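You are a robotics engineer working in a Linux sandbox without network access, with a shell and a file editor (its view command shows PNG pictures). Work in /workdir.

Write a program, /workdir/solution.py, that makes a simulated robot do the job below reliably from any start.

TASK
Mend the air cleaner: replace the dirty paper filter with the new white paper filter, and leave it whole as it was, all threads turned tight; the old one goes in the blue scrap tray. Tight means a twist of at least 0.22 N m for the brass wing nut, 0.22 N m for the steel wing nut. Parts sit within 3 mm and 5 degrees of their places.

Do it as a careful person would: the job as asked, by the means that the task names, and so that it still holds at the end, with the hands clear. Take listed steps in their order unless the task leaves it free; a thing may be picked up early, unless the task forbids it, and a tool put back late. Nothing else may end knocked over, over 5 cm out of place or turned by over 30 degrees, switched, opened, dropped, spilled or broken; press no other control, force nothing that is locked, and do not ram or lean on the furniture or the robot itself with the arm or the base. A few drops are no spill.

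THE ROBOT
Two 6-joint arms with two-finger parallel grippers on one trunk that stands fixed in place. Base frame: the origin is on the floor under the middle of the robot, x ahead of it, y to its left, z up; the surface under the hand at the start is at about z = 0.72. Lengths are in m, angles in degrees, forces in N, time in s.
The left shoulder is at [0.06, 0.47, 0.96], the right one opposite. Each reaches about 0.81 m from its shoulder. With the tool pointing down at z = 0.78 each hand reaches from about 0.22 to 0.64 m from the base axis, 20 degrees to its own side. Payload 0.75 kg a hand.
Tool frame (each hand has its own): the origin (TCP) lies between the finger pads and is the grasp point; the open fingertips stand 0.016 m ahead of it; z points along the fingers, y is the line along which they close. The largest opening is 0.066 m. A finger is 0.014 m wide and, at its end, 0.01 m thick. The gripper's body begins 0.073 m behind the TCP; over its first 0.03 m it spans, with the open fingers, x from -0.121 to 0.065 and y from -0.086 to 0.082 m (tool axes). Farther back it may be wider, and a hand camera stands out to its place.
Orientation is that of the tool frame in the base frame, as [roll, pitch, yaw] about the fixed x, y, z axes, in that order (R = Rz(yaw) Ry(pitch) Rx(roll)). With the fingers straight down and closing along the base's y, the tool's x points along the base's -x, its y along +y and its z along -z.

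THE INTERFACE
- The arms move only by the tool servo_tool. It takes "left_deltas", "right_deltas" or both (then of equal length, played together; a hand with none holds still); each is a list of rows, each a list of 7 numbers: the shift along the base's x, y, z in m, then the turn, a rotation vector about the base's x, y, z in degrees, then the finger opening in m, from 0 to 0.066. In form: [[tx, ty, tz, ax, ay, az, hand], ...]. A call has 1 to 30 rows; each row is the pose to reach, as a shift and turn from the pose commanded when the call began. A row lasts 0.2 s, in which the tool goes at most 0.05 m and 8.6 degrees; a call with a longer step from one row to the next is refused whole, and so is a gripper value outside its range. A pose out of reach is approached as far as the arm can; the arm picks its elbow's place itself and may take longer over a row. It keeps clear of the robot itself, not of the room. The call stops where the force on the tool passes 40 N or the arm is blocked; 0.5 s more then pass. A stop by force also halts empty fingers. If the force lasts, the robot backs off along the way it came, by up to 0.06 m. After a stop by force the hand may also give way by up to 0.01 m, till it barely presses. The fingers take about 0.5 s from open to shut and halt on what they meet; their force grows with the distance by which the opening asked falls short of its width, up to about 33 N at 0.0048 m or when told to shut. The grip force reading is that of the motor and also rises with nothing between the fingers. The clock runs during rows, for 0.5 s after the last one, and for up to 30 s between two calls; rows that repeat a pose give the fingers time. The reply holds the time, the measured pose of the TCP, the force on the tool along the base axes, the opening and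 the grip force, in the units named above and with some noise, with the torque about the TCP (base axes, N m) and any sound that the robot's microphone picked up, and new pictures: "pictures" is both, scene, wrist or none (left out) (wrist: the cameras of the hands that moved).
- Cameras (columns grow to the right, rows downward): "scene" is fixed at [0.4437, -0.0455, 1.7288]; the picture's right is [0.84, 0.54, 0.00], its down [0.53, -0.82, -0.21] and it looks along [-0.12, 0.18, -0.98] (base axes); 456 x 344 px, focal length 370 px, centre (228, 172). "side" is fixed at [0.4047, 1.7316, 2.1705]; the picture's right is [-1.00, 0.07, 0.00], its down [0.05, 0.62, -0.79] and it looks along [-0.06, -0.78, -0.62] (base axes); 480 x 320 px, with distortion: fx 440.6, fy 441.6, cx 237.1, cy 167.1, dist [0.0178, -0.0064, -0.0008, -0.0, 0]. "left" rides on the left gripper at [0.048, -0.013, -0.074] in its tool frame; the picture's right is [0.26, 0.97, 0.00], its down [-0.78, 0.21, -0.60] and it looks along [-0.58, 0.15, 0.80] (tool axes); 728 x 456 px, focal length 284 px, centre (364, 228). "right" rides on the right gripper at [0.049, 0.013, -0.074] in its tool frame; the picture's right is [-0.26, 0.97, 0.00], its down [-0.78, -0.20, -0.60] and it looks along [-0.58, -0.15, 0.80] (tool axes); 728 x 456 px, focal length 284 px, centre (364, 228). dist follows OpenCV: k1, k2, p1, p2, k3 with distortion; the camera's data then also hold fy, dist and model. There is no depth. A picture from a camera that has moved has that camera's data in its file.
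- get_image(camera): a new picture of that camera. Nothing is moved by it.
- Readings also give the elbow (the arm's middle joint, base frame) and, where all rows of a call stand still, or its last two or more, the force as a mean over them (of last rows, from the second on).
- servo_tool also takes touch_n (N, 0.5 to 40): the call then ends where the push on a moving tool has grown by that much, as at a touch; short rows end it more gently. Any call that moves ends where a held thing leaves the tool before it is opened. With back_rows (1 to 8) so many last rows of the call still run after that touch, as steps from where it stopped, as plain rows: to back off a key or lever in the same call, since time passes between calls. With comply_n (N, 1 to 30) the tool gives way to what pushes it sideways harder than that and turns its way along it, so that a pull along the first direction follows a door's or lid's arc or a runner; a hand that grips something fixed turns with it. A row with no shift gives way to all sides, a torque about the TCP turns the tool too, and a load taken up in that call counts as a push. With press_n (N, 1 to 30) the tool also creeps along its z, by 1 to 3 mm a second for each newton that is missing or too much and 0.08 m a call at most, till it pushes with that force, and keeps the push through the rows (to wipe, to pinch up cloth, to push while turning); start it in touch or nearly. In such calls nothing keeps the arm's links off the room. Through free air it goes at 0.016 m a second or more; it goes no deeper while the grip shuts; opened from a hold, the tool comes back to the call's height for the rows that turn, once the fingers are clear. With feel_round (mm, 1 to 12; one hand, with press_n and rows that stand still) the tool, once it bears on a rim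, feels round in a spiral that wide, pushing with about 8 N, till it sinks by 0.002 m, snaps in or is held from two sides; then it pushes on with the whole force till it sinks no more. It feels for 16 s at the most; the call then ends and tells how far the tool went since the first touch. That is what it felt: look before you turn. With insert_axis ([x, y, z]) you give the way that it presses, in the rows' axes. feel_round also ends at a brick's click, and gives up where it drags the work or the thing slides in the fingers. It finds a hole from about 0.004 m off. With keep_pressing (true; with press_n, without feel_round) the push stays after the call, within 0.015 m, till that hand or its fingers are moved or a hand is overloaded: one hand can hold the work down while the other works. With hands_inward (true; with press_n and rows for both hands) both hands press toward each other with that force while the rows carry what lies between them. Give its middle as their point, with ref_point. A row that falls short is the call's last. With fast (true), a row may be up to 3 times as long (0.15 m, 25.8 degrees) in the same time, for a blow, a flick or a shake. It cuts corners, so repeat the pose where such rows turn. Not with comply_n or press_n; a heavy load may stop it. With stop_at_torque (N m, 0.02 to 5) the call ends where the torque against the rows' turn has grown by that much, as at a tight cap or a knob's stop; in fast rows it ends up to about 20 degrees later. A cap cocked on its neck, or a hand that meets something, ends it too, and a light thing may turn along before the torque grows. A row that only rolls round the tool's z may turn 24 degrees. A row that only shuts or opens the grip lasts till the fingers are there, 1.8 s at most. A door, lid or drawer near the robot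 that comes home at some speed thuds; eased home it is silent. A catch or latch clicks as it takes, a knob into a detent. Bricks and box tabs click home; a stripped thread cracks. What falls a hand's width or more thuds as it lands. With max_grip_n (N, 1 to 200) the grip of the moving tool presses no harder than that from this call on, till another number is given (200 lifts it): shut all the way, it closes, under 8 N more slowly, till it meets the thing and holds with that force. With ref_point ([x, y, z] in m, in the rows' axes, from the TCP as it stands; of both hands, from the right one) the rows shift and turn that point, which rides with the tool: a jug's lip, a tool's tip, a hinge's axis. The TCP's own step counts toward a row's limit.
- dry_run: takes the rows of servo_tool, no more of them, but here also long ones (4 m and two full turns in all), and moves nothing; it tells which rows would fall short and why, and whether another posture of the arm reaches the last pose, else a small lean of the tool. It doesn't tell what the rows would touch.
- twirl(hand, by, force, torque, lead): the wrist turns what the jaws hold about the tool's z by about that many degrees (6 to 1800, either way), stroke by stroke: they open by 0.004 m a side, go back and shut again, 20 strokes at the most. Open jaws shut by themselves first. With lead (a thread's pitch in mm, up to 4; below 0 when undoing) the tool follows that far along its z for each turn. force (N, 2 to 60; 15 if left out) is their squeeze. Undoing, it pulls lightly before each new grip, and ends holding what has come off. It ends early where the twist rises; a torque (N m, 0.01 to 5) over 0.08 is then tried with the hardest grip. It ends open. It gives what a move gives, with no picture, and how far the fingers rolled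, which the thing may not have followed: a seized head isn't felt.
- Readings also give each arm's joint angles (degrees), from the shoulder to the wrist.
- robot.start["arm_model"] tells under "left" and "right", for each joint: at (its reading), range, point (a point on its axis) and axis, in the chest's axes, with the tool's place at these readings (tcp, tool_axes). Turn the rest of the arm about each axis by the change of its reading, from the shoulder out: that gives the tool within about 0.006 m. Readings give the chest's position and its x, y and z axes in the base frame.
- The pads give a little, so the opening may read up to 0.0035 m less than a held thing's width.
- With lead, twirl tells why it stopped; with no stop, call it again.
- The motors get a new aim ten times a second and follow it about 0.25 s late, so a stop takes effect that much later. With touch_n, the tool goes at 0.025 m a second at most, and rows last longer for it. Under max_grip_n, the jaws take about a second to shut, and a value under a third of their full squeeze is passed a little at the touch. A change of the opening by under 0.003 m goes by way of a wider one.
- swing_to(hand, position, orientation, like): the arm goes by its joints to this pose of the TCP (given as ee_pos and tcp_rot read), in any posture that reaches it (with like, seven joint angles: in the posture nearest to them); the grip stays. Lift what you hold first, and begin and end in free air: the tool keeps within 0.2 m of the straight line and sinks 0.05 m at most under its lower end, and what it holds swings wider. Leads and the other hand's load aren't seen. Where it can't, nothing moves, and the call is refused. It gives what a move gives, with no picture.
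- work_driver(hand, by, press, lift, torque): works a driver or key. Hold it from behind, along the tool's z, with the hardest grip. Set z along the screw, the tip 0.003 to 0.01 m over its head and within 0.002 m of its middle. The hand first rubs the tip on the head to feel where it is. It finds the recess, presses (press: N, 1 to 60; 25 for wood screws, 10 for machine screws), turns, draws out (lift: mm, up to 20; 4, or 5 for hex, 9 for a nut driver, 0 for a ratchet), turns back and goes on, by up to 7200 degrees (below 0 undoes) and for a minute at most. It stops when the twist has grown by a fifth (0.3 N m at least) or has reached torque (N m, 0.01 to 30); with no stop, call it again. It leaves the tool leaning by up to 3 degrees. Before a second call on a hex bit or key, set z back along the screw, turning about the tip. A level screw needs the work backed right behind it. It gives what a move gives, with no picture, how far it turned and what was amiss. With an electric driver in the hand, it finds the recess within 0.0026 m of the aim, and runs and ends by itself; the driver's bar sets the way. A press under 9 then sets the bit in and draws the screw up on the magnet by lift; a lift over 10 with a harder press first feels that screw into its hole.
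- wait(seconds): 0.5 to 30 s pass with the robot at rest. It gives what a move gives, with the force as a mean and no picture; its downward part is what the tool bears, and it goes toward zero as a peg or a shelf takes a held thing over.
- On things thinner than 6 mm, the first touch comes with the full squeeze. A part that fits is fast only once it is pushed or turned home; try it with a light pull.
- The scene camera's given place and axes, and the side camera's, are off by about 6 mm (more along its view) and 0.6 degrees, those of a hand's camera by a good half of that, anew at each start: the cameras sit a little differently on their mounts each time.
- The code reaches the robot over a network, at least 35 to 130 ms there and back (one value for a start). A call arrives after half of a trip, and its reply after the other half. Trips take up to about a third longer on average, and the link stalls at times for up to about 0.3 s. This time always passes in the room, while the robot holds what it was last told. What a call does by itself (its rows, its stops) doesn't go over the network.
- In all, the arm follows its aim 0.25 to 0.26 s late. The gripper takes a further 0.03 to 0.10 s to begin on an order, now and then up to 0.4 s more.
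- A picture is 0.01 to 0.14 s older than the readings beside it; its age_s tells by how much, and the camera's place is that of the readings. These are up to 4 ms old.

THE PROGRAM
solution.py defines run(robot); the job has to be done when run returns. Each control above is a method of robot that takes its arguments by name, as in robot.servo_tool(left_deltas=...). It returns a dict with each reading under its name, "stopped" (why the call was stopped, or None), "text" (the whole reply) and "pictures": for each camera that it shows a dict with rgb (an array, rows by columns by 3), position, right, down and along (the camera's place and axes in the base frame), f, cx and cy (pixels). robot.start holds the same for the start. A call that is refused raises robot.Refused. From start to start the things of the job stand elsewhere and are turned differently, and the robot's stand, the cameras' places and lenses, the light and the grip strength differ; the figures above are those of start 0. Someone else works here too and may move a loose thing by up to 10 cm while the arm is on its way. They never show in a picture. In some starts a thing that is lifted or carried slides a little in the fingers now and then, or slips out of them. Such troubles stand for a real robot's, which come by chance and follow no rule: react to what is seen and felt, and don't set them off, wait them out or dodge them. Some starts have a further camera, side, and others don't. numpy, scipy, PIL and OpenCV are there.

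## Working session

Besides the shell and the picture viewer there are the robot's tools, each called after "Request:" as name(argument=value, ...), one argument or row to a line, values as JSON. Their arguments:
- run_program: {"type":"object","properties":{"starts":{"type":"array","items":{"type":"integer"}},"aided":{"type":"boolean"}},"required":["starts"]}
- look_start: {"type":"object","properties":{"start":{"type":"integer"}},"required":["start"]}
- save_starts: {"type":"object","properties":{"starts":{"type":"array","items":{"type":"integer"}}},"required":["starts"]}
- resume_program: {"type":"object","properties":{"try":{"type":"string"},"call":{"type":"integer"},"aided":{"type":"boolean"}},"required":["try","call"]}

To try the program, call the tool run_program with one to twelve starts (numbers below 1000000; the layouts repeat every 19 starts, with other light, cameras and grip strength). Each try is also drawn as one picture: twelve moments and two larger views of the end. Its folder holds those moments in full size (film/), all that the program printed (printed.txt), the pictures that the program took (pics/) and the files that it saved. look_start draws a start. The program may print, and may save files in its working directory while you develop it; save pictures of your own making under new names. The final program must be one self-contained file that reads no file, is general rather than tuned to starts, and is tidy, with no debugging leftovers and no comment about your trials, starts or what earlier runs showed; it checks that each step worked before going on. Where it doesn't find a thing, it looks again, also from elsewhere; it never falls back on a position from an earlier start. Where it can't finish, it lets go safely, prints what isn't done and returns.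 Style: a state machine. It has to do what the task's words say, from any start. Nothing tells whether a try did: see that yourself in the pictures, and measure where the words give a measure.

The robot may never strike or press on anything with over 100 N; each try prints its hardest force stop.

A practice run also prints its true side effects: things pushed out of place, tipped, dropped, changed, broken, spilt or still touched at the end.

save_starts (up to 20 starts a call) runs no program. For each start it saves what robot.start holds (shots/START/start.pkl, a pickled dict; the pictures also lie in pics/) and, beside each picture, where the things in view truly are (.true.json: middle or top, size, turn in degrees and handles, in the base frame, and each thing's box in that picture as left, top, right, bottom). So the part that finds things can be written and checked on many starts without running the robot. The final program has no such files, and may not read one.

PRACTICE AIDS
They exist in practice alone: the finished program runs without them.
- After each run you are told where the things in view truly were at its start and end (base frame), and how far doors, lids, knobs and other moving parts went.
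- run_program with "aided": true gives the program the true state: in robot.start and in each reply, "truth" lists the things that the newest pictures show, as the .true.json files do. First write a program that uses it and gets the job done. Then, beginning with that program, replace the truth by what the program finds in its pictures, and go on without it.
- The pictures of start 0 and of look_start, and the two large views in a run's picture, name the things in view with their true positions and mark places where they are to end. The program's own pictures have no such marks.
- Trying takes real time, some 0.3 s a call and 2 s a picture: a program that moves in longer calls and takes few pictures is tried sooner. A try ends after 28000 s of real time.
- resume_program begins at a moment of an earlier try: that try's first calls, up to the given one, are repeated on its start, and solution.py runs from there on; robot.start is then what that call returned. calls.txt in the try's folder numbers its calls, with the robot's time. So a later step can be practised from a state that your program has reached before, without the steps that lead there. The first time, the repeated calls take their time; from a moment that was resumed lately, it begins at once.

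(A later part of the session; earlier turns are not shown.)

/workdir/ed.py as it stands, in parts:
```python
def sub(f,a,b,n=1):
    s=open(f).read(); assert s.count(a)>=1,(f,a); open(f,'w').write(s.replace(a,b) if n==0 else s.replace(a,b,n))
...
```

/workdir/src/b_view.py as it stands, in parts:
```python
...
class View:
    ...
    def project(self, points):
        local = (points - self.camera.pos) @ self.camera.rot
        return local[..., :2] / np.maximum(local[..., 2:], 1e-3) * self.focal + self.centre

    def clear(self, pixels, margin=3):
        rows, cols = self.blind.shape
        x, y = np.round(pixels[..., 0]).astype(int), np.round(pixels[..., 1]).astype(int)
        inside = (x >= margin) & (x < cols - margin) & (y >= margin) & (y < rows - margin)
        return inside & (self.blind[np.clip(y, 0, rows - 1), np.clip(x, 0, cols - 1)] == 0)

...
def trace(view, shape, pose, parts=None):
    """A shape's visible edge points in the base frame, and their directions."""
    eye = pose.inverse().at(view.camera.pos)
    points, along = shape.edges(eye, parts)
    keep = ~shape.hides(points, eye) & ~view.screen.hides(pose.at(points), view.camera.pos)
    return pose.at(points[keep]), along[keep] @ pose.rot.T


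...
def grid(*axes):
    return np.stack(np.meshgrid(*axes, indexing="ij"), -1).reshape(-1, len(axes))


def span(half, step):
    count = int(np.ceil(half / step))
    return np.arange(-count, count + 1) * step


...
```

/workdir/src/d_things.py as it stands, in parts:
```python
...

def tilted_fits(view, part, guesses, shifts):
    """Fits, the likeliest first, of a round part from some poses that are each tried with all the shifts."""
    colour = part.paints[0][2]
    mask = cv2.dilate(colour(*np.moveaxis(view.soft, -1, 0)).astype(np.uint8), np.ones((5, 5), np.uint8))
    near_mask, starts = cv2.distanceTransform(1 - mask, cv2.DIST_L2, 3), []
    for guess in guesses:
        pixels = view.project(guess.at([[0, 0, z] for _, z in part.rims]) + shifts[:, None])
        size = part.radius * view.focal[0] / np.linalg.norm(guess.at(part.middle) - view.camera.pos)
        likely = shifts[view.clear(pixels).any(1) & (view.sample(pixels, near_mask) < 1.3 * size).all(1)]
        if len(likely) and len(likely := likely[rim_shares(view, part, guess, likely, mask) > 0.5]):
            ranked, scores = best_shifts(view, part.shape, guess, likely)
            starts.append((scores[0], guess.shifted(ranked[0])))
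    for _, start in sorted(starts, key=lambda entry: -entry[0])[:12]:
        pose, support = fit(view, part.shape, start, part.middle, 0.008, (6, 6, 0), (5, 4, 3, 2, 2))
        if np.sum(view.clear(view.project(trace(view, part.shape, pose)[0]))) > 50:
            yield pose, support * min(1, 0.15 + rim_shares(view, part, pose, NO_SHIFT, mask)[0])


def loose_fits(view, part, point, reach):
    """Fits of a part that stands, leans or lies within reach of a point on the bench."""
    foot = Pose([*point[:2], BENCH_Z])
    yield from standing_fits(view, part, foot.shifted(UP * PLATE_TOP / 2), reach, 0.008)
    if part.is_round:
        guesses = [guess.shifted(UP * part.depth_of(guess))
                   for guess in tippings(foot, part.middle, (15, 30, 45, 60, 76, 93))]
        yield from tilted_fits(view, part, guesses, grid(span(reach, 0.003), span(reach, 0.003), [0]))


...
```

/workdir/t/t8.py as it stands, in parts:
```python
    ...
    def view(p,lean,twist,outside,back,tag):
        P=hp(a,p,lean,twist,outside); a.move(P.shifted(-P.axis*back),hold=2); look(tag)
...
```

```bash
cd /workdir && cat src/h_world.py src/i_plan.py
```

```text
# ---------------------------------------------------------------- the cleaner and the bench

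TAKING_ORDER = (STEEL_NUT, COVER, SLEEVE, BRASS_NUT, OLD_FILTER)
FITTING_ORDER = (NEW_FILTER, BRASS_NUT, SLEEVE, COVER, STEEL_NUT)


class Cleaner:
    """Where the cleaner stands, and the poses of the parts on it in its own frame."""

    def __init__(self):
        self.pose = None
        self.parts = {part: Pose(UP * part.seat) for part in reversed(TAKING_ORDER)}

    @property
    def showing(self):
        return [part for part in self.parts if COVER not in self.parts or part in (COVER, STEEL_NUT)]

    def shape(self, parts):
        return sum((part.shape.placed(self.parts[part]) for part in parts), Shape())

    @property
    def thing(self):
        """The cleaner as it looks now."""
        top = next((part for part in (COVER, OLD_FILTER, NEW_FILTER) if part in self.parts), None)
        if top is None:
            return BASE
        paints = [(radius, z + top.seat, *rest) for radius, z, *rest in top.paints] + BASE.paints[1:]
        return Thing(BASE.name, BASE.shape + self.shape(self.showing), BASE.radius, top.seat + top.height,
                     top.rings, paints, is_round=False)

    @property
    def posts(self):
        """The room that the cleaner takes, as upright cylinders: (middle, radius, low, high)."""
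        sizes = [(NECK, 0, 0.062), (BASE.radius, 0.062, 0.07), (0.012, 0.07, STUD_TOP)]
        sizes += [(part.radius, pose.pos[2], pose.pos[2] + part.height) for part, pose in self.parts.items()]
        return [(self.pose.pos, *size) for size in sizes]

    def place_of(self, part):
        return self.pose @ self.parts[part]

    def seats(self, part):
        pos = self.parts[part].pos
        return np.linalg.norm(pos[:2]) < 0.0026 and abs(pos[2] - part.seat) < 0.0017 and not self.parts[part].tilted

    def fits(self, view, across, tilt):
        """Fits of the cleaner in a hand camera's picture, from the narrowest search to the widest."""
        thing = self.thing
        firm, top = set(thing.shape.names) - {"wings", "foam"}, UP * thing.height
        if tilt < 3:
            yield fit(view, thing.shape, self.pose, top, across / 2, (tilt / 2, tilt / 2, 1.5), (4, 3, 2, 2), firm)
            yield from locate(view, thing.shape, self.pose, top, across, tilt, firm)
        yield from locate(view, thing.shape, self.pose, top, across, max(tilt, 3), firm, thing.rings)

    def find(self, view, across, tilt, least):
        """The cleaner's pose in a hand camera's picture, or None if it has less than the least support."""
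        pose, top = found(self.fits(view, across, tilt), least, 0.9), UP * self.thing.height
        if pose is None:
            return None
        view = view.behind(self.shape(self.showing), pose)
        kept, turned = (fit(view, BASE.shape, start, top, 0.0006, (0.3, 0.3, 1), (2, 2))
                        for start in (pose, best_yaw(view, BASE.shape, pose, NO_SHIFT, ["plate"], 3)))
        return turned[0] if turned[1] > kept[1] + 0.1 else kept[0]

    def inspect(self, hand, across=0.015):
        """Measures the cleaner, its parts and the held part in a new picture. Returns the picture if it shows
        the cleaner."""
        view = hand.look()
        if hand.part:
            hand.see_hold(view.behind(self.thing.shape, self.pose))
            view = view.behind(hand.part.shape, hand.held)
        pose = self.find(view, *((across, 1.5) if hand.levelled else (0.055, 7)), 0.8 if hand.part is COVER else 0.6)
        if pose is None:
            return None
        for part in self.showing:
            if self.parts[part].tilted:
                self.see_crooked(view, pose, part, self.parts[part], (0, 5), span(0.005, 0.0015), span(0.004, 0.004))
            else:
                self.see_part(view, pose, part, self.parts[part].pos[2] + span(0.003, 0.001))
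        seen = hand.pose.inverse() @ pose
        hand.level(pose.axis)
        self.pose, hand.levelled, view.camera = hand.pose @ seen, True, hand.pose @ hand.mount
        return view

    def without(self, part):
        """The shape of all that shows of the cleaner but one part."""
        return BASE.shape + self.shape([other for other in self.showing if other is not part])

    def see_part(self, view, base, part, heights, least=0.58, tilt=0.3):
        """Measures a part that is nearly upright on the stud, near one of some heights. Returns whether it is there."""
        view = view.behind(self.without(part), base)
        guess, pivot, slack = base @ Pose(UP * np.mean(heights)), UP * part.pad, 0.003 if part.is_round else 0.0005
        shifts = grid(span(slack, 0.0006), span(slack, 0.0006), heights - np.mean(heights)) @ base.rot.T
        if part.is_round:
            starts = likely_poses(view, part.shape, guess, shifts, 0.0012, count=5)
        else:
            starts = [best_yaw(view, part.shape, guess, shifts, step=6)]
        pose, support = best_of(fit(view, part.shape, start, pivot, (0.001, 0.001, 0.002), (tilt, tilt, 5),
                                    (4, 3, 2, 2) if tilt > 1 else (3, 2, 2)) for start in starts)
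        seen = support > least and part.painted(view, pose, NO_SHIFT, 1)[0][0]
        if seen:
            self.parts[part] = base.inverse() @ pose
        return seen

    def see_crooked(self, view, base, part, guess, tilts, across, rises):
        """Measures a round part that may hang askew on the stud. Returns whether it is there."""
        view, guesses = view.behind(self.without(part), base), tippings(base @ guess, part.middle, tilts)
        pose = found(tilted_fits(view, part, guesses, grid(across, across, rises)), 0.7, 0.88)
        seen = pose is not None and pose.tilted
        if seen:
            self.parts[part] = base.inverse() @ pose
        return seen

    def bears(self, hand, part):
        """Looks whether a part is on the stud, and how it sits against the rest of the cleaner. The cover may be
        cocked on the flange's rim."""
        self.parts[part] = Pose(UP * part.seat)
        view, heights = self.inspect(hand) or hand.look(), np.arange(part.seat, STUD_TOP, 0.0012)
        past, rest = view.behind(part.shape, self.place_of(part)), self.without(part)
        base, support = fit(past, rest, self.pose, UP * 0.1, 0.003, (1.5, 1.5, 2), (3, 2, 2))
        base = found(locate(past, rest, self.pose, UP * 0.06, 0.005, 3), support + 0.03, 0.95) or base
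        if not (part.is_round and (self.see_part(view, base, part, heights, 0.8, 2.5 if part is COVER else 0.3) or
                                   self.see_crooked(view, base, part, Pose(), (0, 10, 20, 30),
                                                    span(0.022, 0.002), heights[::6])) or
                self.see_part(view, base, part, heights)):
            del self.parts[part]
        return part in self.parts


class Bench:
    """A map of the bench: where it is bare, how high the rest may be, and which parts stand on it."""

    CELL = 0.005
    XS, YS = np.arange(0.1, 0.85, CELL), np.arange(-0.8, 0.8, CELL)

    def __init__(self):
        self.cells = grid(self.XS, self.YS, [BENCH_Z]).reshape(len(self.XS), len(self.YS), 3)
        self.bare = np.zeros(self.cells.shape[:2], bool)
        self.blue = self.heights = self.room = self.tray = None
        self.bulky = True
        self.standing = {}

    def draw(self, views, cleaner):
        """Makes the map from pictures."""
        bare, glare, other, self.blue = np.zeros((4, *self.cells.shape[:2]), bool)
        beside = np.abs(self.distance_to(cleaner.pos) - 0.14) < 0.03
        for view in views:
            pixels = view.project(self.cells)
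            r, g, b = np.moveaxis(view.sample(pixels), -1, 0)
            seen = view.clear(pixels) & (unit(view.camera.pos - self.cells)[..., 2] > 0.55)
            wood = seen & wooden(r, g, b)
            if (known := wood & (beside | bare)).any():
                wood &= g > 0.75 * np.percentile(g[known], 60)
                bare |= wood & ~glaring(r, g, b)
                glare |= wood
                other |= seen & ~wood
            self.blue |= seen & blue(r, g, b)
        patches = cv2.connectedComponents(cv2.medianBlur((bare | glare & ~other).astype(np.uint8), 3))[1]
        self.bare = patches == np.argmax(np.bincount(patches.ravel(), minlength=2)[1:]) + 1
        self.reckon_heights(cleaner)
        self.room = cv2.distanceTransform(np.pad(self.bare, 1).astype(np.uint8), cv2.DIST_L2, 5)[1:-1, 1:-1] * self.CELL

    @property
    def top(self):
        """The cells from the bench's front edge on."""
        return np.cumsum(self.bare, axis=0) > 0

    def reckon_heights(self, cleaner):
        taken = self.top & ~self.bare & (self.distance_to(cleaner.pos) > 0.11)
        for part, pose in self.standing.items():
            taken &= self.distance_to(pose.at(part.middle)) > part.radius + 0.03
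        clutter = self.bulky & taken & ~self.blue & (self.distance_to(cleaner.pos) > 0.16)
        self.bulky = cv2.morphologyEx(clutter.astype(np.uint8), cv2.MORPH_OPEN, np.ones((17, 17), np.uint8)) > 0
        plate = np.all(np.abs(cleaner.inverse().at(self.cells)[..., :2]) < [0.075, 0.055], axis=2)
        heights = np.select([self.bulky, self.blue, taken, plate], [0.25, 0.038, 0.055, PLATE_TOP - 0.005], -0.005)
        self.heights = cv2.dilate(heights.astype(np.float32), cv2.getStructuringElement(cv2.MORPH_ELLIPSE, (5, 5)))

    def changes(self, before, after, cleaner):
        """The places, away from the cleaner and the known parts, at which two pictures of a fixed camera differ,
        the nearest to the cleaner first."""
        pixels = after.project(self.cells)
        change = np.log((after.sample(pixels) + 20) / (after.sample(pixels, before.soft) + 20))
        differs = (np.abs(change - np.median(change, axis=(0, 1))).max(2) > 0.15) & after.clear(pixels)
        differs &= self.top & np.roll(self.top, 3, axis=0) & (self.distance_to(cleaner) > 0.075)
        for part, pose in self.standing.items():
            differs &= self.distance_to(pose.at(part.middle)) > part.radius + 0.3 * part.height + 0.01
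        count, patches = cv2.connectedComponents(differs.astype(np.uint8))
        places = [self.cells[patches == patch].mean(0) for patch in range(1, count) if (patches == patch).sum() > 3]
        return sorted(places, key=lambda place: np.linalg.norm(place - cleaner))

    def sweep(self, cleaner):
        """Places all over the bare bench, the nearest to the cleaner first."""
        places = self.cells[6::26, ::26][self.bare[6::26, ::26]]
        return sorted(places, key=lambda place: np.linalg.norm(place - cleaner))[:24]

    def shun(self, spot):
        self.room = np.minimum(self.room, self.distance_to(spot) - 0.02)

    def distance_to(self, point):
        return np.linalg.norm(self.cells[..., :2] - point[:2], axis=-1)

    def admits(self, hand, tool, part, posts=(), margin=0.02):
        """Whether a hand, open for a part, is clear of the robot's deck, the things on the bench, the dirty filter's
        place in the tray and some further posts (middle, radius, low, high), even if it is tilted by a few degrees
        more than it reads."""
        points = tool.at(hand_outline(part.opening, margin < 0.02))
        wrist = hand.chain.wrist(tool) + hand.chain.shoulder
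        if np.any((points[:, 0] < 0.165) & (points[:, 2] < 0.915)) or (wrist[0] < 0.275 and wrist[2] < 0.98):
            return False
        heights = points[:, 2] - BENCH_Z - 0.06 * np.linalg.norm((points - tool.pos)[:, :2], axis=1)
        rows, cols = np.round((points[:, :2] - [self.XS[0], self.YS[0]]) / self.CELL).astype(int).T
        if np.any(heights < self.heights[rows.clip(0, len(self.XS) - 1), cols.clip(0, len(self.YS) - 1)]):
            return False
        others = [(pose.at(other.middle), other.radius + 0.025 * pose.tilted, 0, other.height)
                  for other, pose in ({OLD_FILTER: self.tray} | self.standing).items() if other is not part]
        return not any(np.any((np.linalg.norm(points[:, :2] - middle[:2], axis=1) < radius + margin) &
                              (heights > low - 0.015) & (heights < high + 0.008))
                       for middle, radius, low, high in [*others, *posts])

    def spots(self, part, cleaner, kept_free):
        """Bare places for a part, best first: near the cleaner, with room round them, and out of the way of
        the points that are kept free."""
        room = self.room.copy()
        for other, pose in self.standing.items():
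            if other is not part:
                room = np.minimum(room, self.distance_to(pose.at(other.middle)) - other.radius - 0.02)
        for point in kept_free[kept_free[:, 2] < BENCH_Z + part.height + 0.018]:
            room = np.minimum(room, self.distance_to(point))
        spare = (room - part.radius)[::3, ::3]
        cost = self.distance_to(cleaner.pos)[::3, ::3] - 4 * np.minimum(spare, 0.05)
        good = spare > 0.014
        return self.cells[::3, ::3][good][np.argsort(cost[good])]


# ---------------------------------------------------------------- choosing a hand and its postures

STEEP = 46  # the greatest lean in which a part is taken to the cleaner or the tray


@dataclass
class Stop:
    """A place at which a hand takes or leaves a part: a spot on the bench, or the cleaner. The hand comes
    from above, or along its fingers if it is `slanting`."""
    heading: float
    spot: np.ndarray = None
    slanting: bool = False
    axis: np.ndarray = field(default_factory=UP.copy)


@dataclass
class Plan:
    """How one hand carries a part from one stop to another. The lean is that against the part's axis."""
    hand: Hand
    lean: float
    take: Stop
    leave: Stop


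class Planner:
    """Finds hands, leans, headings and spots that are within reach and clear of everything."""

    def __init__(self, hands, cleaner, bench):
        self.hands, self.cleaner, self.bench = hands, cleaner, bench
        self.failures = Counter()  # by part, hand and lean

    def at_cleaner(self, part):
        """The hands and leans in which a part can be held from its seat to above the stud, best first,
        each with its stop."""
        if part.pitch:
            postures, stretch = [(-lean, 0) for lean in (0, 2, 4, 6, 8, 10)], 0.595
        else:
            leans = (20, 46) if part is COVER else (20, 28, 35, 40)  # in between, the cover hides all of the cleaner
            postures = [(lean, 180 + twist) for lean in leans for twist in (-25, 25, -45, 45, -65, 65)]
            postures, stretch = postures + [(0, twist) for twist in (0, -30, 30, -60, 60, -90, 90)], STRETCH
        foot, stops = self.cleaner.pose.pos, {}
        places = [Pose(foot + UP * z) for z in (part.seat, STUD_TOP + (0.004 if part.pitch else 0.012))]
        if crooked := part in self.cleaner.parts and self.cleaner.parts[part].tilted:
            places.append(self.cleaner.place_of(part))
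        for lean, twist in postures:
            for hand in sorted(self.hands, key=lambda hand: np.linalg.norm(foot - hand.chain.shoulder)):
                heading = hand.chain.azimuth(foot) + twist
                tools = [grasp_pose(place.at(UP * part.pad), heading, lean, axis=place.axis) for place in places]
                if all(hand.chain.reaches(tool, stretch) and (part.pitch or self.bench.admits(hand, tool, part))
                       for tool in tools):
                    stops.setdefault((hand, lean), Stop(heading, slanting=crooked))
        return stops

    def suits(self, hand, tool, part, slanting, margin):
        """Whether a hand can come down to a pose on the bench, touching nothing and with its wrist well bent."""
        chain, way = hand.chain, -tool.axis if slanting else UP
        near = [tool.shifted(way * gap) for gap in (-0.01, 0.06)]
        posts = self.cleaner.posts if slanting else [(self.cleaner.pose.pos, BASE.radius, 0, STUD_TOP)]
        if not (all(chain.reaches(pose, 0.6 - margin) for pose in near) and
                all(self.bench.admits(hand, tool.shifted(way * gap), part, posts, margin) for gap in (0, 0.04))):
            return False
        angles = np.array([chain.inverse(pose) for pose in near + [hand.raised(near[1], z) for z in (0.92, 1.02)]])
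        return angles[:, WRIST].min() > 15 and np.abs(angles[:, [FOREARM, ROLL]]).max() < 166

    def at_bench(self, hand, lean, part, spots, margin=0.012):
        """The first of some spots at which a hand can stand a part up."""
        near = np.linalg.norm((spots - hand.chain.shoulder)[:, :2], axis=1) < 0.58 + abs(lean) / 300
        for spot in spots[near][:120]:
            for heading in self.headings(hand, lean, spot):
                if self.suits(hand, grasp_pose(spot + UP * part.pad, heading, lean), part, False, margin):
                    return Stop(heading, spot)
        return None

    @staticmethod
    def headings(hand, lean, spot):
        """Headings all round, the handiest first."""
        return hand.chain.azimuth(spot) + (155 if lean > 0 else 0) + np.array(sorted(np.arange(-180, 180, 15), key=abs))

    def at_loose(self, hand, lean, part, pose, margin, slanting):
        """The stop at which a hand can hold a part that is on the bench in some pose: with the fingers closing
        nearly level, and across a nut's wings."""
        axis, spot = pose.axis if pose.tilted else UP, pose.pos + UP * max(0.003, part.depth_of(pose))
        headings = self.headings(hand, lean, spot)
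        if not part.is_round:
            ends = sorted((pose.yaw, pose.yaw + 180), key=lambda end: abs(wrap(end - headings[0])))
            headings = [end + twist for twist in sorted(span(48 if slanting else 16, 8), key=abs) for end in ends]
        tools = {heading: grasp_pose(spot + axis * part.pad, heading, lean, axis=axis) for heading in headings}
        for heading in sorted(tools, key=lambda heading: round(abs(tools[heading].rot[2, 1]), 1)):
            if abs(tools[heading].rot[2, 1]) < 0.5 and self.suits(hand, tools[heading], part, slanting, margin):
                return Stop(heading, spot, slanting, axis)
        return None

    def takes(self, part):
        """The hands and leans in which a part can be taken from where it is, each with its stop. The best come first,
        for a nut the most upright, unless they have failed twice."""
        stops = self.at_cleaner(part) if part in self.cleaner.parts else self.from_bench(part)
        ranks = {(hand, lean): (self.failures[part, hand, lean] // 2, abs(lean) * part.pitch) for hand, lean in stops}
        return {posture: stops[posture] for posture in sorted(stops, key=ranks.get)}

    def from_bench(self, part):
        usual = [*self.at_cleaner(part), *((hand, lean) for lean in (20, 0, 30, -20, -35) for hand in self.hands)]
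        leans = [35, 25, -45, 40, -52, 50, -60, 60, -70, 70, -77]
        if part is not COVER:
            leans += [85, 100, -100, 115, -115, 130, -130]
        steep = [(hand, lean) for lean in leans for hand in self.hands]
        pose, stops = self.bench.standing[part], {}
        for slanting in (True,) if pose.tilted else (False, True):
            for margin in (0.02, 0.008):
                for posture in usual + steep * slanting:
                    if posture not in stops and (stop := self.at_loose(*posture, part, pose, margin, slanting)):
                        stops[posture] = stop
            if stops:
                break
        return stops

    def to_cleaner(self, part):
        leaves = self.at_cleaner(part)
        return next((Plan(*posture, take, leaves[posture]) for posture, take in self.takes(part).items()
                     if posture in leaves), None)

    def to_bench(self, part, spots, steepest=STEEP):
        takes = self.takes(part)
        return next((Plan(hand, lean, take, leave) for margin in (0.024, 0.012) for (hand, lean), take in takes.items()
                     if abs(lean) <= steepest and (leave := self.at_bench(hand, lean, part, spots, margin))), None)

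    def to_takers(self, part, spots, takers):
        """A way to one of the spots at which one of some hands, each with its lean, can take a part on."""
        good = [any(self.at_bench(*posture, part, spot[None], 0.02) for posture in takers) for spot in spots[:100]]
        return self.to_bench(part, spots[:100][good], 90)

    def turned_round(self, part, spots):
        """A way to lay a part that has fallen over on one of the spots with its top toward the robot, as it has
        to lie to be stood up."""
        pose, takes = self.bench.standing.get(part), self.takes(part)
        for spot, taker, twist in product(spots[:240:5] if pose and pose.tilted else (), self.hands, (0, -40, 40)):
            middle, swing = pose.at(part.middle), bearing(taker.chain.shoulder - spot) + twist - bearing(pose.axis)
            laid = pose.turned(about_z(swing), middle).shifted((spot - middle) * [1, 1, 0])
            if any(self.at_loose(taker, lean, part, laid, 0.024, True) for lean in (40, 50)):
                for posture, take in takes.items():
                    if leave := self.at_loose(*posture, part, laid, 0.012, True):
                        return Plan(*posture, take, leave)
        return None
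```

```bash
cd /workdir && cat mk.sh res.sh tc.sh; cat t/dev.py t/topple.py t/fp2.py t/lying_run.py t/cock3.py; cat ed.py vv.py; nproc
```

```text
#!/bin/bash
# usage: mk.sh tail.py
cd /workdir; cat src/*.py devh.py "$@" > solution.py; python3 -m py_compile solution.py && echo built
#!/bin/bash
# res.sh run ckname [stop-expression] : build a resuming solution
cd /workdir; st=${1##*_}
cat > /tmp/res_tail.py <<EOT
def run(robot):
    import glob
    job=restore(robot,'$1','$2')
    if not hasattr(job,'first_scene'):
        job.first_scene=View(pickle.load(open(glob.glob('/workdir/runs/*_$st/ref.pkl')[0],'rb'))); job.first_scene.camera=job.first_scene.camera.shifted(job.scene_shift)
        job.bench.reckon_heights(job.cleaner.pose)
    part=job.part
    ${4:-pass}
    while job.state is not State.END and not (${3:-False}): job.step()
EOT
./mk.sh t/dev.py /tmp/res_tail.py
#!/bin/bash
# tc.sh run from to word : compact trace, truth lines reduced to one part
cd /workdir; ./tr.sh $1 $2 $3 300 | grep -v ' turn False' | python3 -c "
import sys,re
out=[]
for l in sys.stdin:
    l=l.rstrip()
    if l.startswith(' T '): out[-1]+=' T '+' '.join(x.strip() for x in l[3:].split('|') if '$4' in x)
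    else: out.append(re.sub(r'( 0\.0){3,}',' 0..',re.sub(r'(new f|brass|foam |dirty)\[.*?\] ','',l)).replace('array','').replace('n0.0! b0.0! f0.0!','')[:230])
print('\n'.join(out))"
# ---- tracing
_T0=time.time(); _JOB=[None]
import builtins
def print(*a,**k):
    with open('trace.txt','a') as f: builtins.print(*a,file=f)
    if isinstance(a[0],str) and not a[0].startswith((' ','==')): builtins.print(ncall(),*a)
def _mm(v): return np.round(np.asarray(v)*1000,1)
TN={'steel wing nut':'steel','brass wing nut':'brass','cover':'cover','foam sleeve':'foam','dirty filter':'dirty','new filter':'white'}
def tline(L,names=None):
    b=truth(L,'cleaner base'); out=[]
    for k,n in TN.items():
        t=truth(L,n)
        if t and (names is None or k in names):
            c=np.array(t['centre']); rel=b is not None and np.linalg.norm(c[:2]-b['centre'][:2])<0.03
            out.append(f"{n}{'@' if rel else ' '}{np.round((c[:2]-(b['centre'][:2] if rel else 0))*1000).astype(int)} z{round((t['foot_top_z'][0]-0.72)*1000)} t{t.get('tilt')}"+(f" y{t.get('yaw')}" if 'nut' in k else ''))
    if b and 'truth' in L.readings: out.append(f"base {b['centre'][:2]} y{b['yaw']}")
    return ' | '.join(out)
def _wrap(cls,name,after):
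    f=getattr(cls,name)
    def g(self,*a,**k):
        n=ncall(); t=time.process_time()
        try: r=f(self,*a,**k)
        except Trouble:
            after(self,'TROUBLE',n,a,k); raise
        after(self,r,n,a,k); return r
    setattr(cls,name,g)
_fit=fit; _SUP=[]
def fit(*a,**k):
    r=_fit(*a,**k); _SUP.append(round(r[1],2)); return r
def _sups():
    s=list(_SUP); _SUP.clear(); return ' '.join(map(str,s if len(s)<12 else s[:4]+['..',len(s),'..']+s[-5:]))
_look=Hand.look; _VIEWS=[]
def _look2(self):
    v=_look(self); self._n=ncall(); return v
Hand.look=_look2
def _seth(self,view):
    n=len(_SUP); _sh0(self,view); best=max(_SUP[n:]); _SUP[n:]=[f'H{best}/{len(_SUP)-n}']
_sh0=Hand.see_hold; Hand.see_hold=_seth
def _sep(self,*a):
    n=len(_SUP); r=_sp0(self,*a); best=max(_SUP[n:]); _SUP[n:]=[f'{a[2].name[0]}{best}'+('' if r else '!')]; return r
_sp0=Cleaner.see_part; Cleaner.see_part=_sep
def _rec(h,items): 
    _VIEWS.append((h._n,h.side,h.pose.pos,h.pose.rot,h.mount.pos,h.mount.rot,h.read('width'),items)); pickle.dump(_VIEWS,open('views.pkl','wb'))
def _it(t,P): return (_named(t),P.pos,P.rot)
def _insp(c,r,n,a,k):
    h=a[0]
    print(f" {ncall()} inspect {'ok' if isinstance(r,View) else r} site {_mm(c.pose.pos)} y{c.pose.yaw:.1f} sag {np.degrees(h.sag).round(1)}",' '.join(f"{p.name[:5]}{_mm(c.parts[p].pos)}" for p in c.showing),
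      (f"HELD {_mm((c.pose.inverse()@h.held).pos)} tilt {_mm(c.pose.rot.T@h.held.axis*0.0573)[:2]} hold {_mm(h.hold.pos)}" if h.part else ''),_sups())
    if 'truth' in h.link.readings: print('        T',tline(h.link))
    _rec(h,[_it(BASE,c.pose)]+[_it(p,c.place_of(p)) for p in c.showing]+([_it(h.part,h.held)] if h.part else []))
_wrap(Cleaner,'inspect',_insp)
def _sob(j,r,n,a,k):
    print(f" {ncall()} bench {r if r=='TROUBLE' else (_mm(r.pos),round(r.yaw))}",'' if r=='TROUBLE' or not r.tilted else r.axis.round(2),_sups(),'T',tline(j.link,[j.part.name])); _rec(j.hand,[] if r=='TROUBLE' else [_it(j.part,r)])
_wrap(Job,'see_on_bench',_sob)
def _sh(h,r,n,a,k):
    if r=='TROUBLE' or not a[0].screen.pieces:
        print(f" {ncall()} hold {r or ''} {_mm(h.hold.pos)} ax {np.degrees(h.hold.axis[:2]).round(1)} w {h.read('width')}",_sups(),'T',tline(h.link,[h.part.name])); _rec(h,[_it(h.part,h.held)])
_wrap(Hand,'see_hold',_sh)
_wrap(Arm,'trim',lambda s,r,n,a,k: print(f" {ncall()} trim {ncall()-n} rounds left {_mm(s.steps_to(a[0],a[1])[1])}"))
_wrap(Arm,'slide',lambda s,r,n,a,k: print(f" {ncall()} slide {r} off {_mm(s.pose.pos-a[0].pos)} F {s.read('contact_force')}"+(f" h {_JOB[0].height*1000:.1f}" if s.part else '')))
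_wrap(Arm,'dip',lambda s,r,n,a,k: print(f" {ncall()} dip F {s.read('contact_force')} h {_JOB[0].height*1000:.1f} at {_mm((_JOB[0].cleaner.pose.inverse()@s.pose).at(a[0]))}"))
_wrap(Arm,'grip',lambda s,r,n,a,k: print(f" {ncall()} grip {a} w {s.read('width')} f {s.read('gripper_force')}"))
_wrap(Job,'turn_to',lambda j,r,n,a,k: print(f" {ncall()} turn {r} roll {j.hand.angles[5]:.1f} tw {j.hand.twist:.2f} w {j.hand.read('width')} at {_mm(j.hand.pose.pos-j.cleaner.pose.pos)} F {j.hand.read('contact_force')}"))
def _cr(j,r,n,a,k): print(f" {ncall()} creep {r} idle {a[0]:.2f}",[(round(-o[j.hand.side+'_joint angles'][6]*j.hand.outward,1),o[j.hand.side+'_moment'][2]) for _,_,o in LOG[n-CALL0[0]:] if o])
_wrap(Job,'creep',_cr)
_wrap(Cleaner,'bears',lambda s,r,n,a,k: print(f' {ncall()} bears {a[1].name} {r}',_mm(s.parts[a[1]].pos-UP*a[1].seat) if r is True else '',_sups()))
_wrap(Job,'search',lambda s,r,n,a,k: print(f' {ncall()} search {a[0].name}',r if r=='TROUBLE' else (_mm(r.pos),r.axis.round(2),round(r.yaw)),_sups(),'T',tline(s.link,[a[0].name])))
_lf=loose_fits
def loose_fits(v,part,point,reach):
    h=next(h for h in _JOB[0].hands if not h.resting); _SUP.clear(); R=[]
    for r in _lf(v,part,point,reach):
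        R.append(r)
        if r[1]>0.86: break
    r,s=best_of(R); print(f' {ncall()} loose {h.side} at {_mm(point)}',r and (_mm(r.pos),r.axis.round(2)),_sups()); _rec(h,[_it(part,r)] if r else []); return R
def _sc(c,r,n,a,k):
    m=len(_SUP); P=c.parts[a[2]]; print(f' {ncall()} crooked {a[2].name} {r} {_mm(P.pos)} ax {P.axis.round(2)}',_sups())
_wrap(Cleaner,'see_crooked',_sc)
def _tb(name):
    f=getattr(Job,name)
    def g(self):
        try: return f(self)
        except Trouble: raise
        except Exception:
            import traceback; print('BUG '+traceback.format_exc()); raise
    setattr(Job,name,g)
for _s in State:
    if _s is not State.END: _tb(_s.name.lower())
_step=Job.step
def _step2(self):
    _JOB[0]=self; tag=f"{ncall()}_{self.state.name}"
    print(f"== {ncall()} {self.state.name} {self.part.name if self.part else ''} sim {self.link.readings['time_s']:.0f} real {time.time()-_T0:.0f}",flush=True)
    if self.first_scene: self.first_scene._slopes={}
    if self.state not in (State.LEAVE,): ckpt(tag,self)
    was=self.state; _step(self)
    if was is State.CHOOSE and self.plan: p=self.plan; print('   plan',p.hand.side,'lean',p.lean,'take',round(wrap(p.take.heading)),p.take.spot,'slanting'*p.take.slanting,'leave',round(wrap(p.leave.heading)),p.leave.spot)
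    savelog()
Job.step=_step2
_ft=find_tray
def find_tray(*a):
    r=_ft(*a); print(f' {ncall()} tray',_mm(a[1].pos),r and _mm(r.pos)); return r
def resume(robot,run,name,stop=None):
    job=restore(robot,run,name)
    while job.state is not State.END and not (stop and stop(job)): job.step()
_wrap(Arm,'nudge',lambda s,r,n,a,k: print(f" {ncall()} nudge {a[0]} in {ncall()-n} z",[round(o[s.side+'_ee_pos'][2]*1000,1) for _,_,o in LOG[n-CALL0[0]-1:] if o],'F',s.read('contact_force')))
import random
RNG=random.Random()
def topple(job):
    hand,part=job.hand,job.part
    spots=job.bench.spots(part,job.cleaner.pose,NO_POINTS)[:150]
    for _ in range(400):
        spot=spots[RNG.randrange(len(spots))]; heading=RNG.uniform(0,360); tilt=RNG.choice((-1,1))*48
        axis=about_z(heading)@about_y(tilt)@UP
        tool=hand.carrying(spot+UP*0.055,grasp_pose(np.zeros(3),heading,job.plan.lean,axis=axis).rot,axis)
        if job.planner.suits(hand,tool,part,False,0.012): break
    else: print('NO TOPPLE POSE'); tool=hand.pose
    hand.go(tool); hand.grip(WIDE); hand.part=None
    job.failed=State.PUT_ON; job.state=State.RECOVER; job.surveyed=False
def cycles(job,part,n):
    keep=set(job.finished)
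    job.finished={OLD_FILTER,*FITTING_ORDER[:FITTING_ORDER.index(part)]}
    ok=True
    for c in range(n+1):
        job.troubles.clear(); job.detours.clear(); job.planner.failures.clear(); n0=ncall()
        while job.state not in (State.PUT_ON,State.LEAVE): job.step()
        ok=job.state is State.PUT_ON
        print(f'CYCLE {part.name} {c} {"ok" if ok else "FAILED"} in {ncall()-n0} calls')
        if not ok: break
        if c<n:
            try: topple(job)
            except Trouble as e: print('topple trouble',e); job.failed=State.PUT_ON; job.state=State.RECOVER; job.surveyed=False
    if ok:
        job.state=job.find_other_spot(); job.step()
    job.finished=keep
    return ok
def run(robot):
    job=Job(robot); RNG.seed(str(robot.start['left_ee_pos']))
    job.step()
    for part,n in PLAN:
        if part in job.cleaner.parts:
            while job.state is not State.LEAVE and not (part in job.bench.standing and job.state is State.CHOOSE): job.step()
        if job.state is State.LEAVE or not cycles(job,part,n): break
exec(open('/workdir/t/lying.py').read())
def pt(run,n): return np.array(list(map(float,re.search(rf' {n} loose \w+ at \[([^\]]*)\]',open(f'runs/{run}/trace.txt').read())[1].split())))/1000
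ims=[]
for run,n,part in (('035_start42',161,NEW_FILTER),('035_start42',161,SLEEVE),('039_start57',737,NEW_FILTER),('040_start94',356,COVER),('036_start42',125,COVER),('036_start42',125,NEW_FILTER)):
    v,_=getview(run,n); P,s=best_of(loose_fits(v,part,pt(run,n),0.09),0.86)
    print(run,n,part.name,round(s,2),P and (P.pos.round(3),np.sum(v.clear(v.project(trace(v,part.shape,P)[0]))),len(trace(v,part.shape,P)[0])))
    ims.append(draw(v,[(part,P)] if P else [],None,0.75,g=0.8))
cv2.imwrite('tmp/a.png',mont(ims,3))
for c in allcases():
    if c[1]=='051_start0' and c[2] in (224,226,228,230,57,59):
        v=viewof(c); P,s=best_of(loose_fits(v,NEW_FILTER,c[5],0.09) if c[0]=='loose' else fits_near(v,NEW_FILTER,c[5]),0.8); print(c[2],round(s,2),P and np.sum(v.clear(v.project(trace(v,NEW_FILTER.shape,P)[0]))))
exec(open('/workdir/t/lying.py').read())
kind=sys.argv[1]; C=[c for c in allcases() if c[0]==kind]
seen=Counter(); ims=[]; lab=[]
for c in C:
    t=np.array(c[6]['centre'])
    if kind=='loose':
        key=(c[1],tuple(t),tuple(np.round(c[5][:2]*30)),c[4][1]); seen[key]+=1
        if seen[key]>1: continue
    v=viewof(c); t0=time.time()
    fits=loose_fits(v,NEW_FILTER,c[5],0.09) if kind=='loose' else fits_near(v,NEW_FILTER,c[5])
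    R=[]
    for r in fits:
        R.append(r)
        if r[1]>0.86: break
    p,s=best_of(R)
    print(c[1][4:],c[2],c[4][1][0],'d %3.0f'%(1000*np.linalg.norm((c[5]-t)[:2])) if kind=='loose' else '',p and (np.round(1000*(p.at(NEW_FILTER.middle)-t)),p.axis.round(2)),[round(x[1],2) for x in R],'%.1fs'%(time.time()-t0),flush=True)
exec(open('/workdir/vv.py').read().split("if __name__")[0])
import re
class FH:
    def __init__(s,v): s.v=v
    def look(s): return s.v
for name in sys.argv[1:]:
  part={'cover':COVER,'foam':SLEEVE,'white':NEW_FILTER,'brass':BRASS_NUT,'steel':STEEL_NUT}[name]; R=[]
  for d in sorted(glob.glob('runs/04[037]_start*')+glob.glob('runs/039_start*')):
    run=os.path.basename(d); T=open(d+'/trace.txt').read()
    for m in re.finditer(r'== (\d+) CHECK %s.*?\n(.*?) (\d+) bears %s (.*?)\n'%(part.name,part.name),T,re.S):
        n=int(m[3]); t=re.search(name+r'@[^|]*',m[2])
        try: v,items=getview(run,n)
        except Exception as e: print(run,e); continue
        job=load(run,f'{m[1]}_CHECK'); c=job.cleaner; c.pose=items[0][1]
        for p,P in items[1:]:
            if p in c.parts: c.parts[p]=c.pose.inverse()@P
        c.inspect=lambda h: None
        ok=c.bears(FH(v),part); pos=(c.parts[part].pos*1000-UP*part.seat*1000).round(1) if ok else None
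        if not ok or not c.seats(part) or abs(pos[2])>1.1 or not t or ' t0' not in t[0]: print(run[:4]+run[9:],re.sub(r'\s+',' ',m[4])[:27].ljust(27),ok,ok and c.seats(part),pos,ok and round(angle_between(c.parts[part].axis,UP),1),'|',t and t[0],flush=True)
        else: R.append(pos)
  R=np.array(R); print(name,len(R),R.mean(0),R.std(0),np.hypot(*R.T[:2]).max())
def sub(f,a,b,n=1):
    s=open(f).read(); assert s.count(a)>=1,(f,a); open(f,'w').write(s.replace(a,b) if n==0 else s.replace(a,b,n))
def between(f,a,b,new):
    s=open(f).read(); i=s.index(a); k=s.index(b,i) if b else len(s); open(f,'w').write(s[:i]+new+s[k:])
A,B,C,D,F,G,H,I,J=['src/'+n+'.py' for n in 'a_base b_view c_fingers d_things f_arm g_eye h_world i_plan j_job'.split()]
# vv.py run calls(comma) cols box scale : overlay of recorded fits
exec(open('/workdir/off.py').read())
import json
from mont import mont
from ov import gam
def picfile(run,n,off=0):
    d=sorted(glob.glob(f'/workdir/runs/{run}*'))[0]; L=pickle.load(open(d+'/log.pkl','rb'))
    off=min(int(f.split('ck_')[1].split('_')[0]) for f in glob.glob(d+'/ck_*'))
    if run.startswith('031'): off=0
    k=sum(1 for e in L[:n-off] if e[0]=='get_image')
    fs=[f for f in sorted(glob.glob(d+'/pics/*.png'),key=lambda f:int(os.path.basename(f).split('_')[0])) if not os.path.basename(f).startswith('000')]
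    return fs[k-1]
def loadpic(f):
    j=json.load(open(f[:-4]+'.json')); j['rgb']=cv2.imread(f)[:,:,::-1].copy(); return j
def recs(run): return pickle.load(open(sorted(glob.glob(f'/workdir/runs/{run}*'))[0]+'/views.pkl','rb'))
def getview(run,n,off=0):
    r=[r for r in recs(run) if r[0]==n][-1]; v=View(loadpic(picfile(run,n,off))); v.tool=Pose(r[2],r[3]); v.camera=v.tool@Pose(r[4],r[5]); v.blind=finger_mask(v,v.tool,r[6]); v.width=r[6]
    return v,[(eval(a),Pose(b,c)) for a,b,c in r[7]]
def draw(view,items,box=None,sc=2,g=0.6,dots=True):
    im=gam(view.rgb[:,:,::-1],g).copy()
    x0,y0,x1,y1=box or (0,0,im.shape[1],im.shape[0])
    im=cv2.resize(im[y0:y1,x0:x1],None,fx=sc,fy=sc,interpolation=cv2.INTER_CUBIC)
    for i,((t,pose),col) in enumerate(zip(items,[(0,0,255),(0,255,0),(255,0,255),(255,255,0),(0,128,255)]*3)):
        v=view
        for k,(t2,p2) in enumerate(items):
            if k!=i: v=v.behind(t2.shape,p2)
        P,_=trace(v,t.shape,pose); U=view.project(P)
        for u in U[view.clear(U)]:
            if dots: cv2.circle(im,(int((u[0]-x0+.5)*sc*16-8),int((u[1]-y0+.5)*sc*16-8)),16,col,-1,cv2.LINE_AA,4)
    return im
if __name__=='__main__':
    run=sys.argv[1]; ns=list(map(int,sys.argv[2].split(','))); cols=int(sys.argv[3])
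    box=list(map(int,sys.argv[4].split(','))) if len(sys.argv)>4 and sys.argv[4]!='-' else None; sc=float(sys.argv[5]) if len(sys.argv)>5 else 1
    off=int(sys.argv[6]) if len(sys.argv)>6 else 0
    cv2.imwrite('/workdir/tmp/a.png',mont([draw(*getview(run,n,off),box,sc) for n in ns],cols,[str(n) for n in ns]))
2
```

```bash
cd /workdir && python3 - <<'EOF'
from ed import *
sub(D,'''def tilted_fits(view, part, guesses, shifts):
    """Fits, the likeliest first, of a round part from some poses that are each tried with all the shifts."""
''','''def tilted_fits(view, part, guesses, shifts, least_in_view=0.0):
    """Fits, the likeliest first, of a round part from some poses that are each tried with all the shifts. A least
    share of its outline may be asked to be in view."""
''')
sub(D,'''        if np.sum(view.clear(view.project(trace(view, part.shape, pose)[0]))) > 50:
''','''        in_view = view.clear(view.project(trace(view, part.shape, pose)[0]))
        if in_view.sum() > max(50, least_in_view * len(in_view)):
''')
sub(D,'''grid(span(reach, 0.003), span(reach, 0.003), [0]))
''','''grid(span(reach, 0.003), span(reach, 0.003), [0]), 0.7)
''')
EOF
awk 'length>120{print FILENAME": "FNR}' src/*.py
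cat off.py | head -30
(time python3 t/fp2.py) 2>&1 | tail -20
```

```text
# offline environment: src + harness
import glob,sys
exec(''.join(open(f).read() for f in sorted(glob.glob('/workdir/src/*.py'))))
exec(open('/workdir/devh.py').read())
class FakeRobot:
    Refused=RuntimeError
    def __init__(s,i): s.start=pickle.load(open(f'/workdir/shots/{i%19}/start.pkl','rb'))
def load(run,name):
    import re
    i=int(re.search(r'start(\d+)',run).group(1))
    n,obj=_U(open(glob.glob(f'/workdir/runs/{run}/ck_{name}.pkl')[0],'rb')).load(); obj.link.robot=FakeRobot(i)
    if hasattr(obj,'tray'): obj.bench.tray=obj.tray
    return obj
def bench_pic(job,sc=2,marks=()):
    b=job.bench; im=np.zeros((*b.bare.shape,3),np.uint8)
    im[b.heights>0.03]=(200,100,0); im[b.heights>0.05]=(90,90,90); im[b.heights>0.2]=(0,0,200); im[b.bare]=(120,200,230); im[b.bare&(b.heights>0)]=(80,150,170)
    im=cv2.resize(im,None,fx=sc,fy=sc,interpolation=cv2.INTER_NEAREST)
    def px(p): return (int((p[1]-b.YS[0])/b.CELL*sc+sc/2),int((p[0]-b.XS[0])/b.CELL*sc+sc/2))
    cv2.circle(im,px(job.cleaner.pose.pos),int(0.045/b.CELL*sc),(255,255,255),1)
    cv2.polylines(im,[np.array([px(p) for p in b.tray.at(np.c_[oblong(.064,.054),np.zeros(4)])])],True,(0,255,0),1)
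    for p,P in b.standing.items(): cv2.circle(im,px(P.pos),int(p.radius/b.CELL*sc),(0,128,255),1)
    for p,r,c in marks: cv2.circle(im,px(p),max(1,int(r/b.CELL*sc)),c,-1 if r<0.004 else 1)
    return im[::-1,::-1].copy()
035_start42 161 new filter 0.0 None
035_start42 161 foam sleeve 0.18 (array([0.769, 0.569, 0.748]), 136, 188)
039_start57 737 new filter 0.75 (array([0.431, 0.043, 0.744]), 145, 145)
040_start94 356 cover 0.79 (array([ 0.367, -0.081,  0.755]), 126, 126)
036_start42 125 cover 0.93 (array([0.417, 0.19 , 0.759]), 160, 160)
036_start42 125 new filter 0.42 (array([0.356, 0.266, 0.711]), 74, 119)
57 0.87 186
59 0.74 185
224 0.65 154
226 0.71 79
228 0.65 104
230 0.81 72

real	0m51.433s
user	0m51.104s
sys	0m0.643s
```

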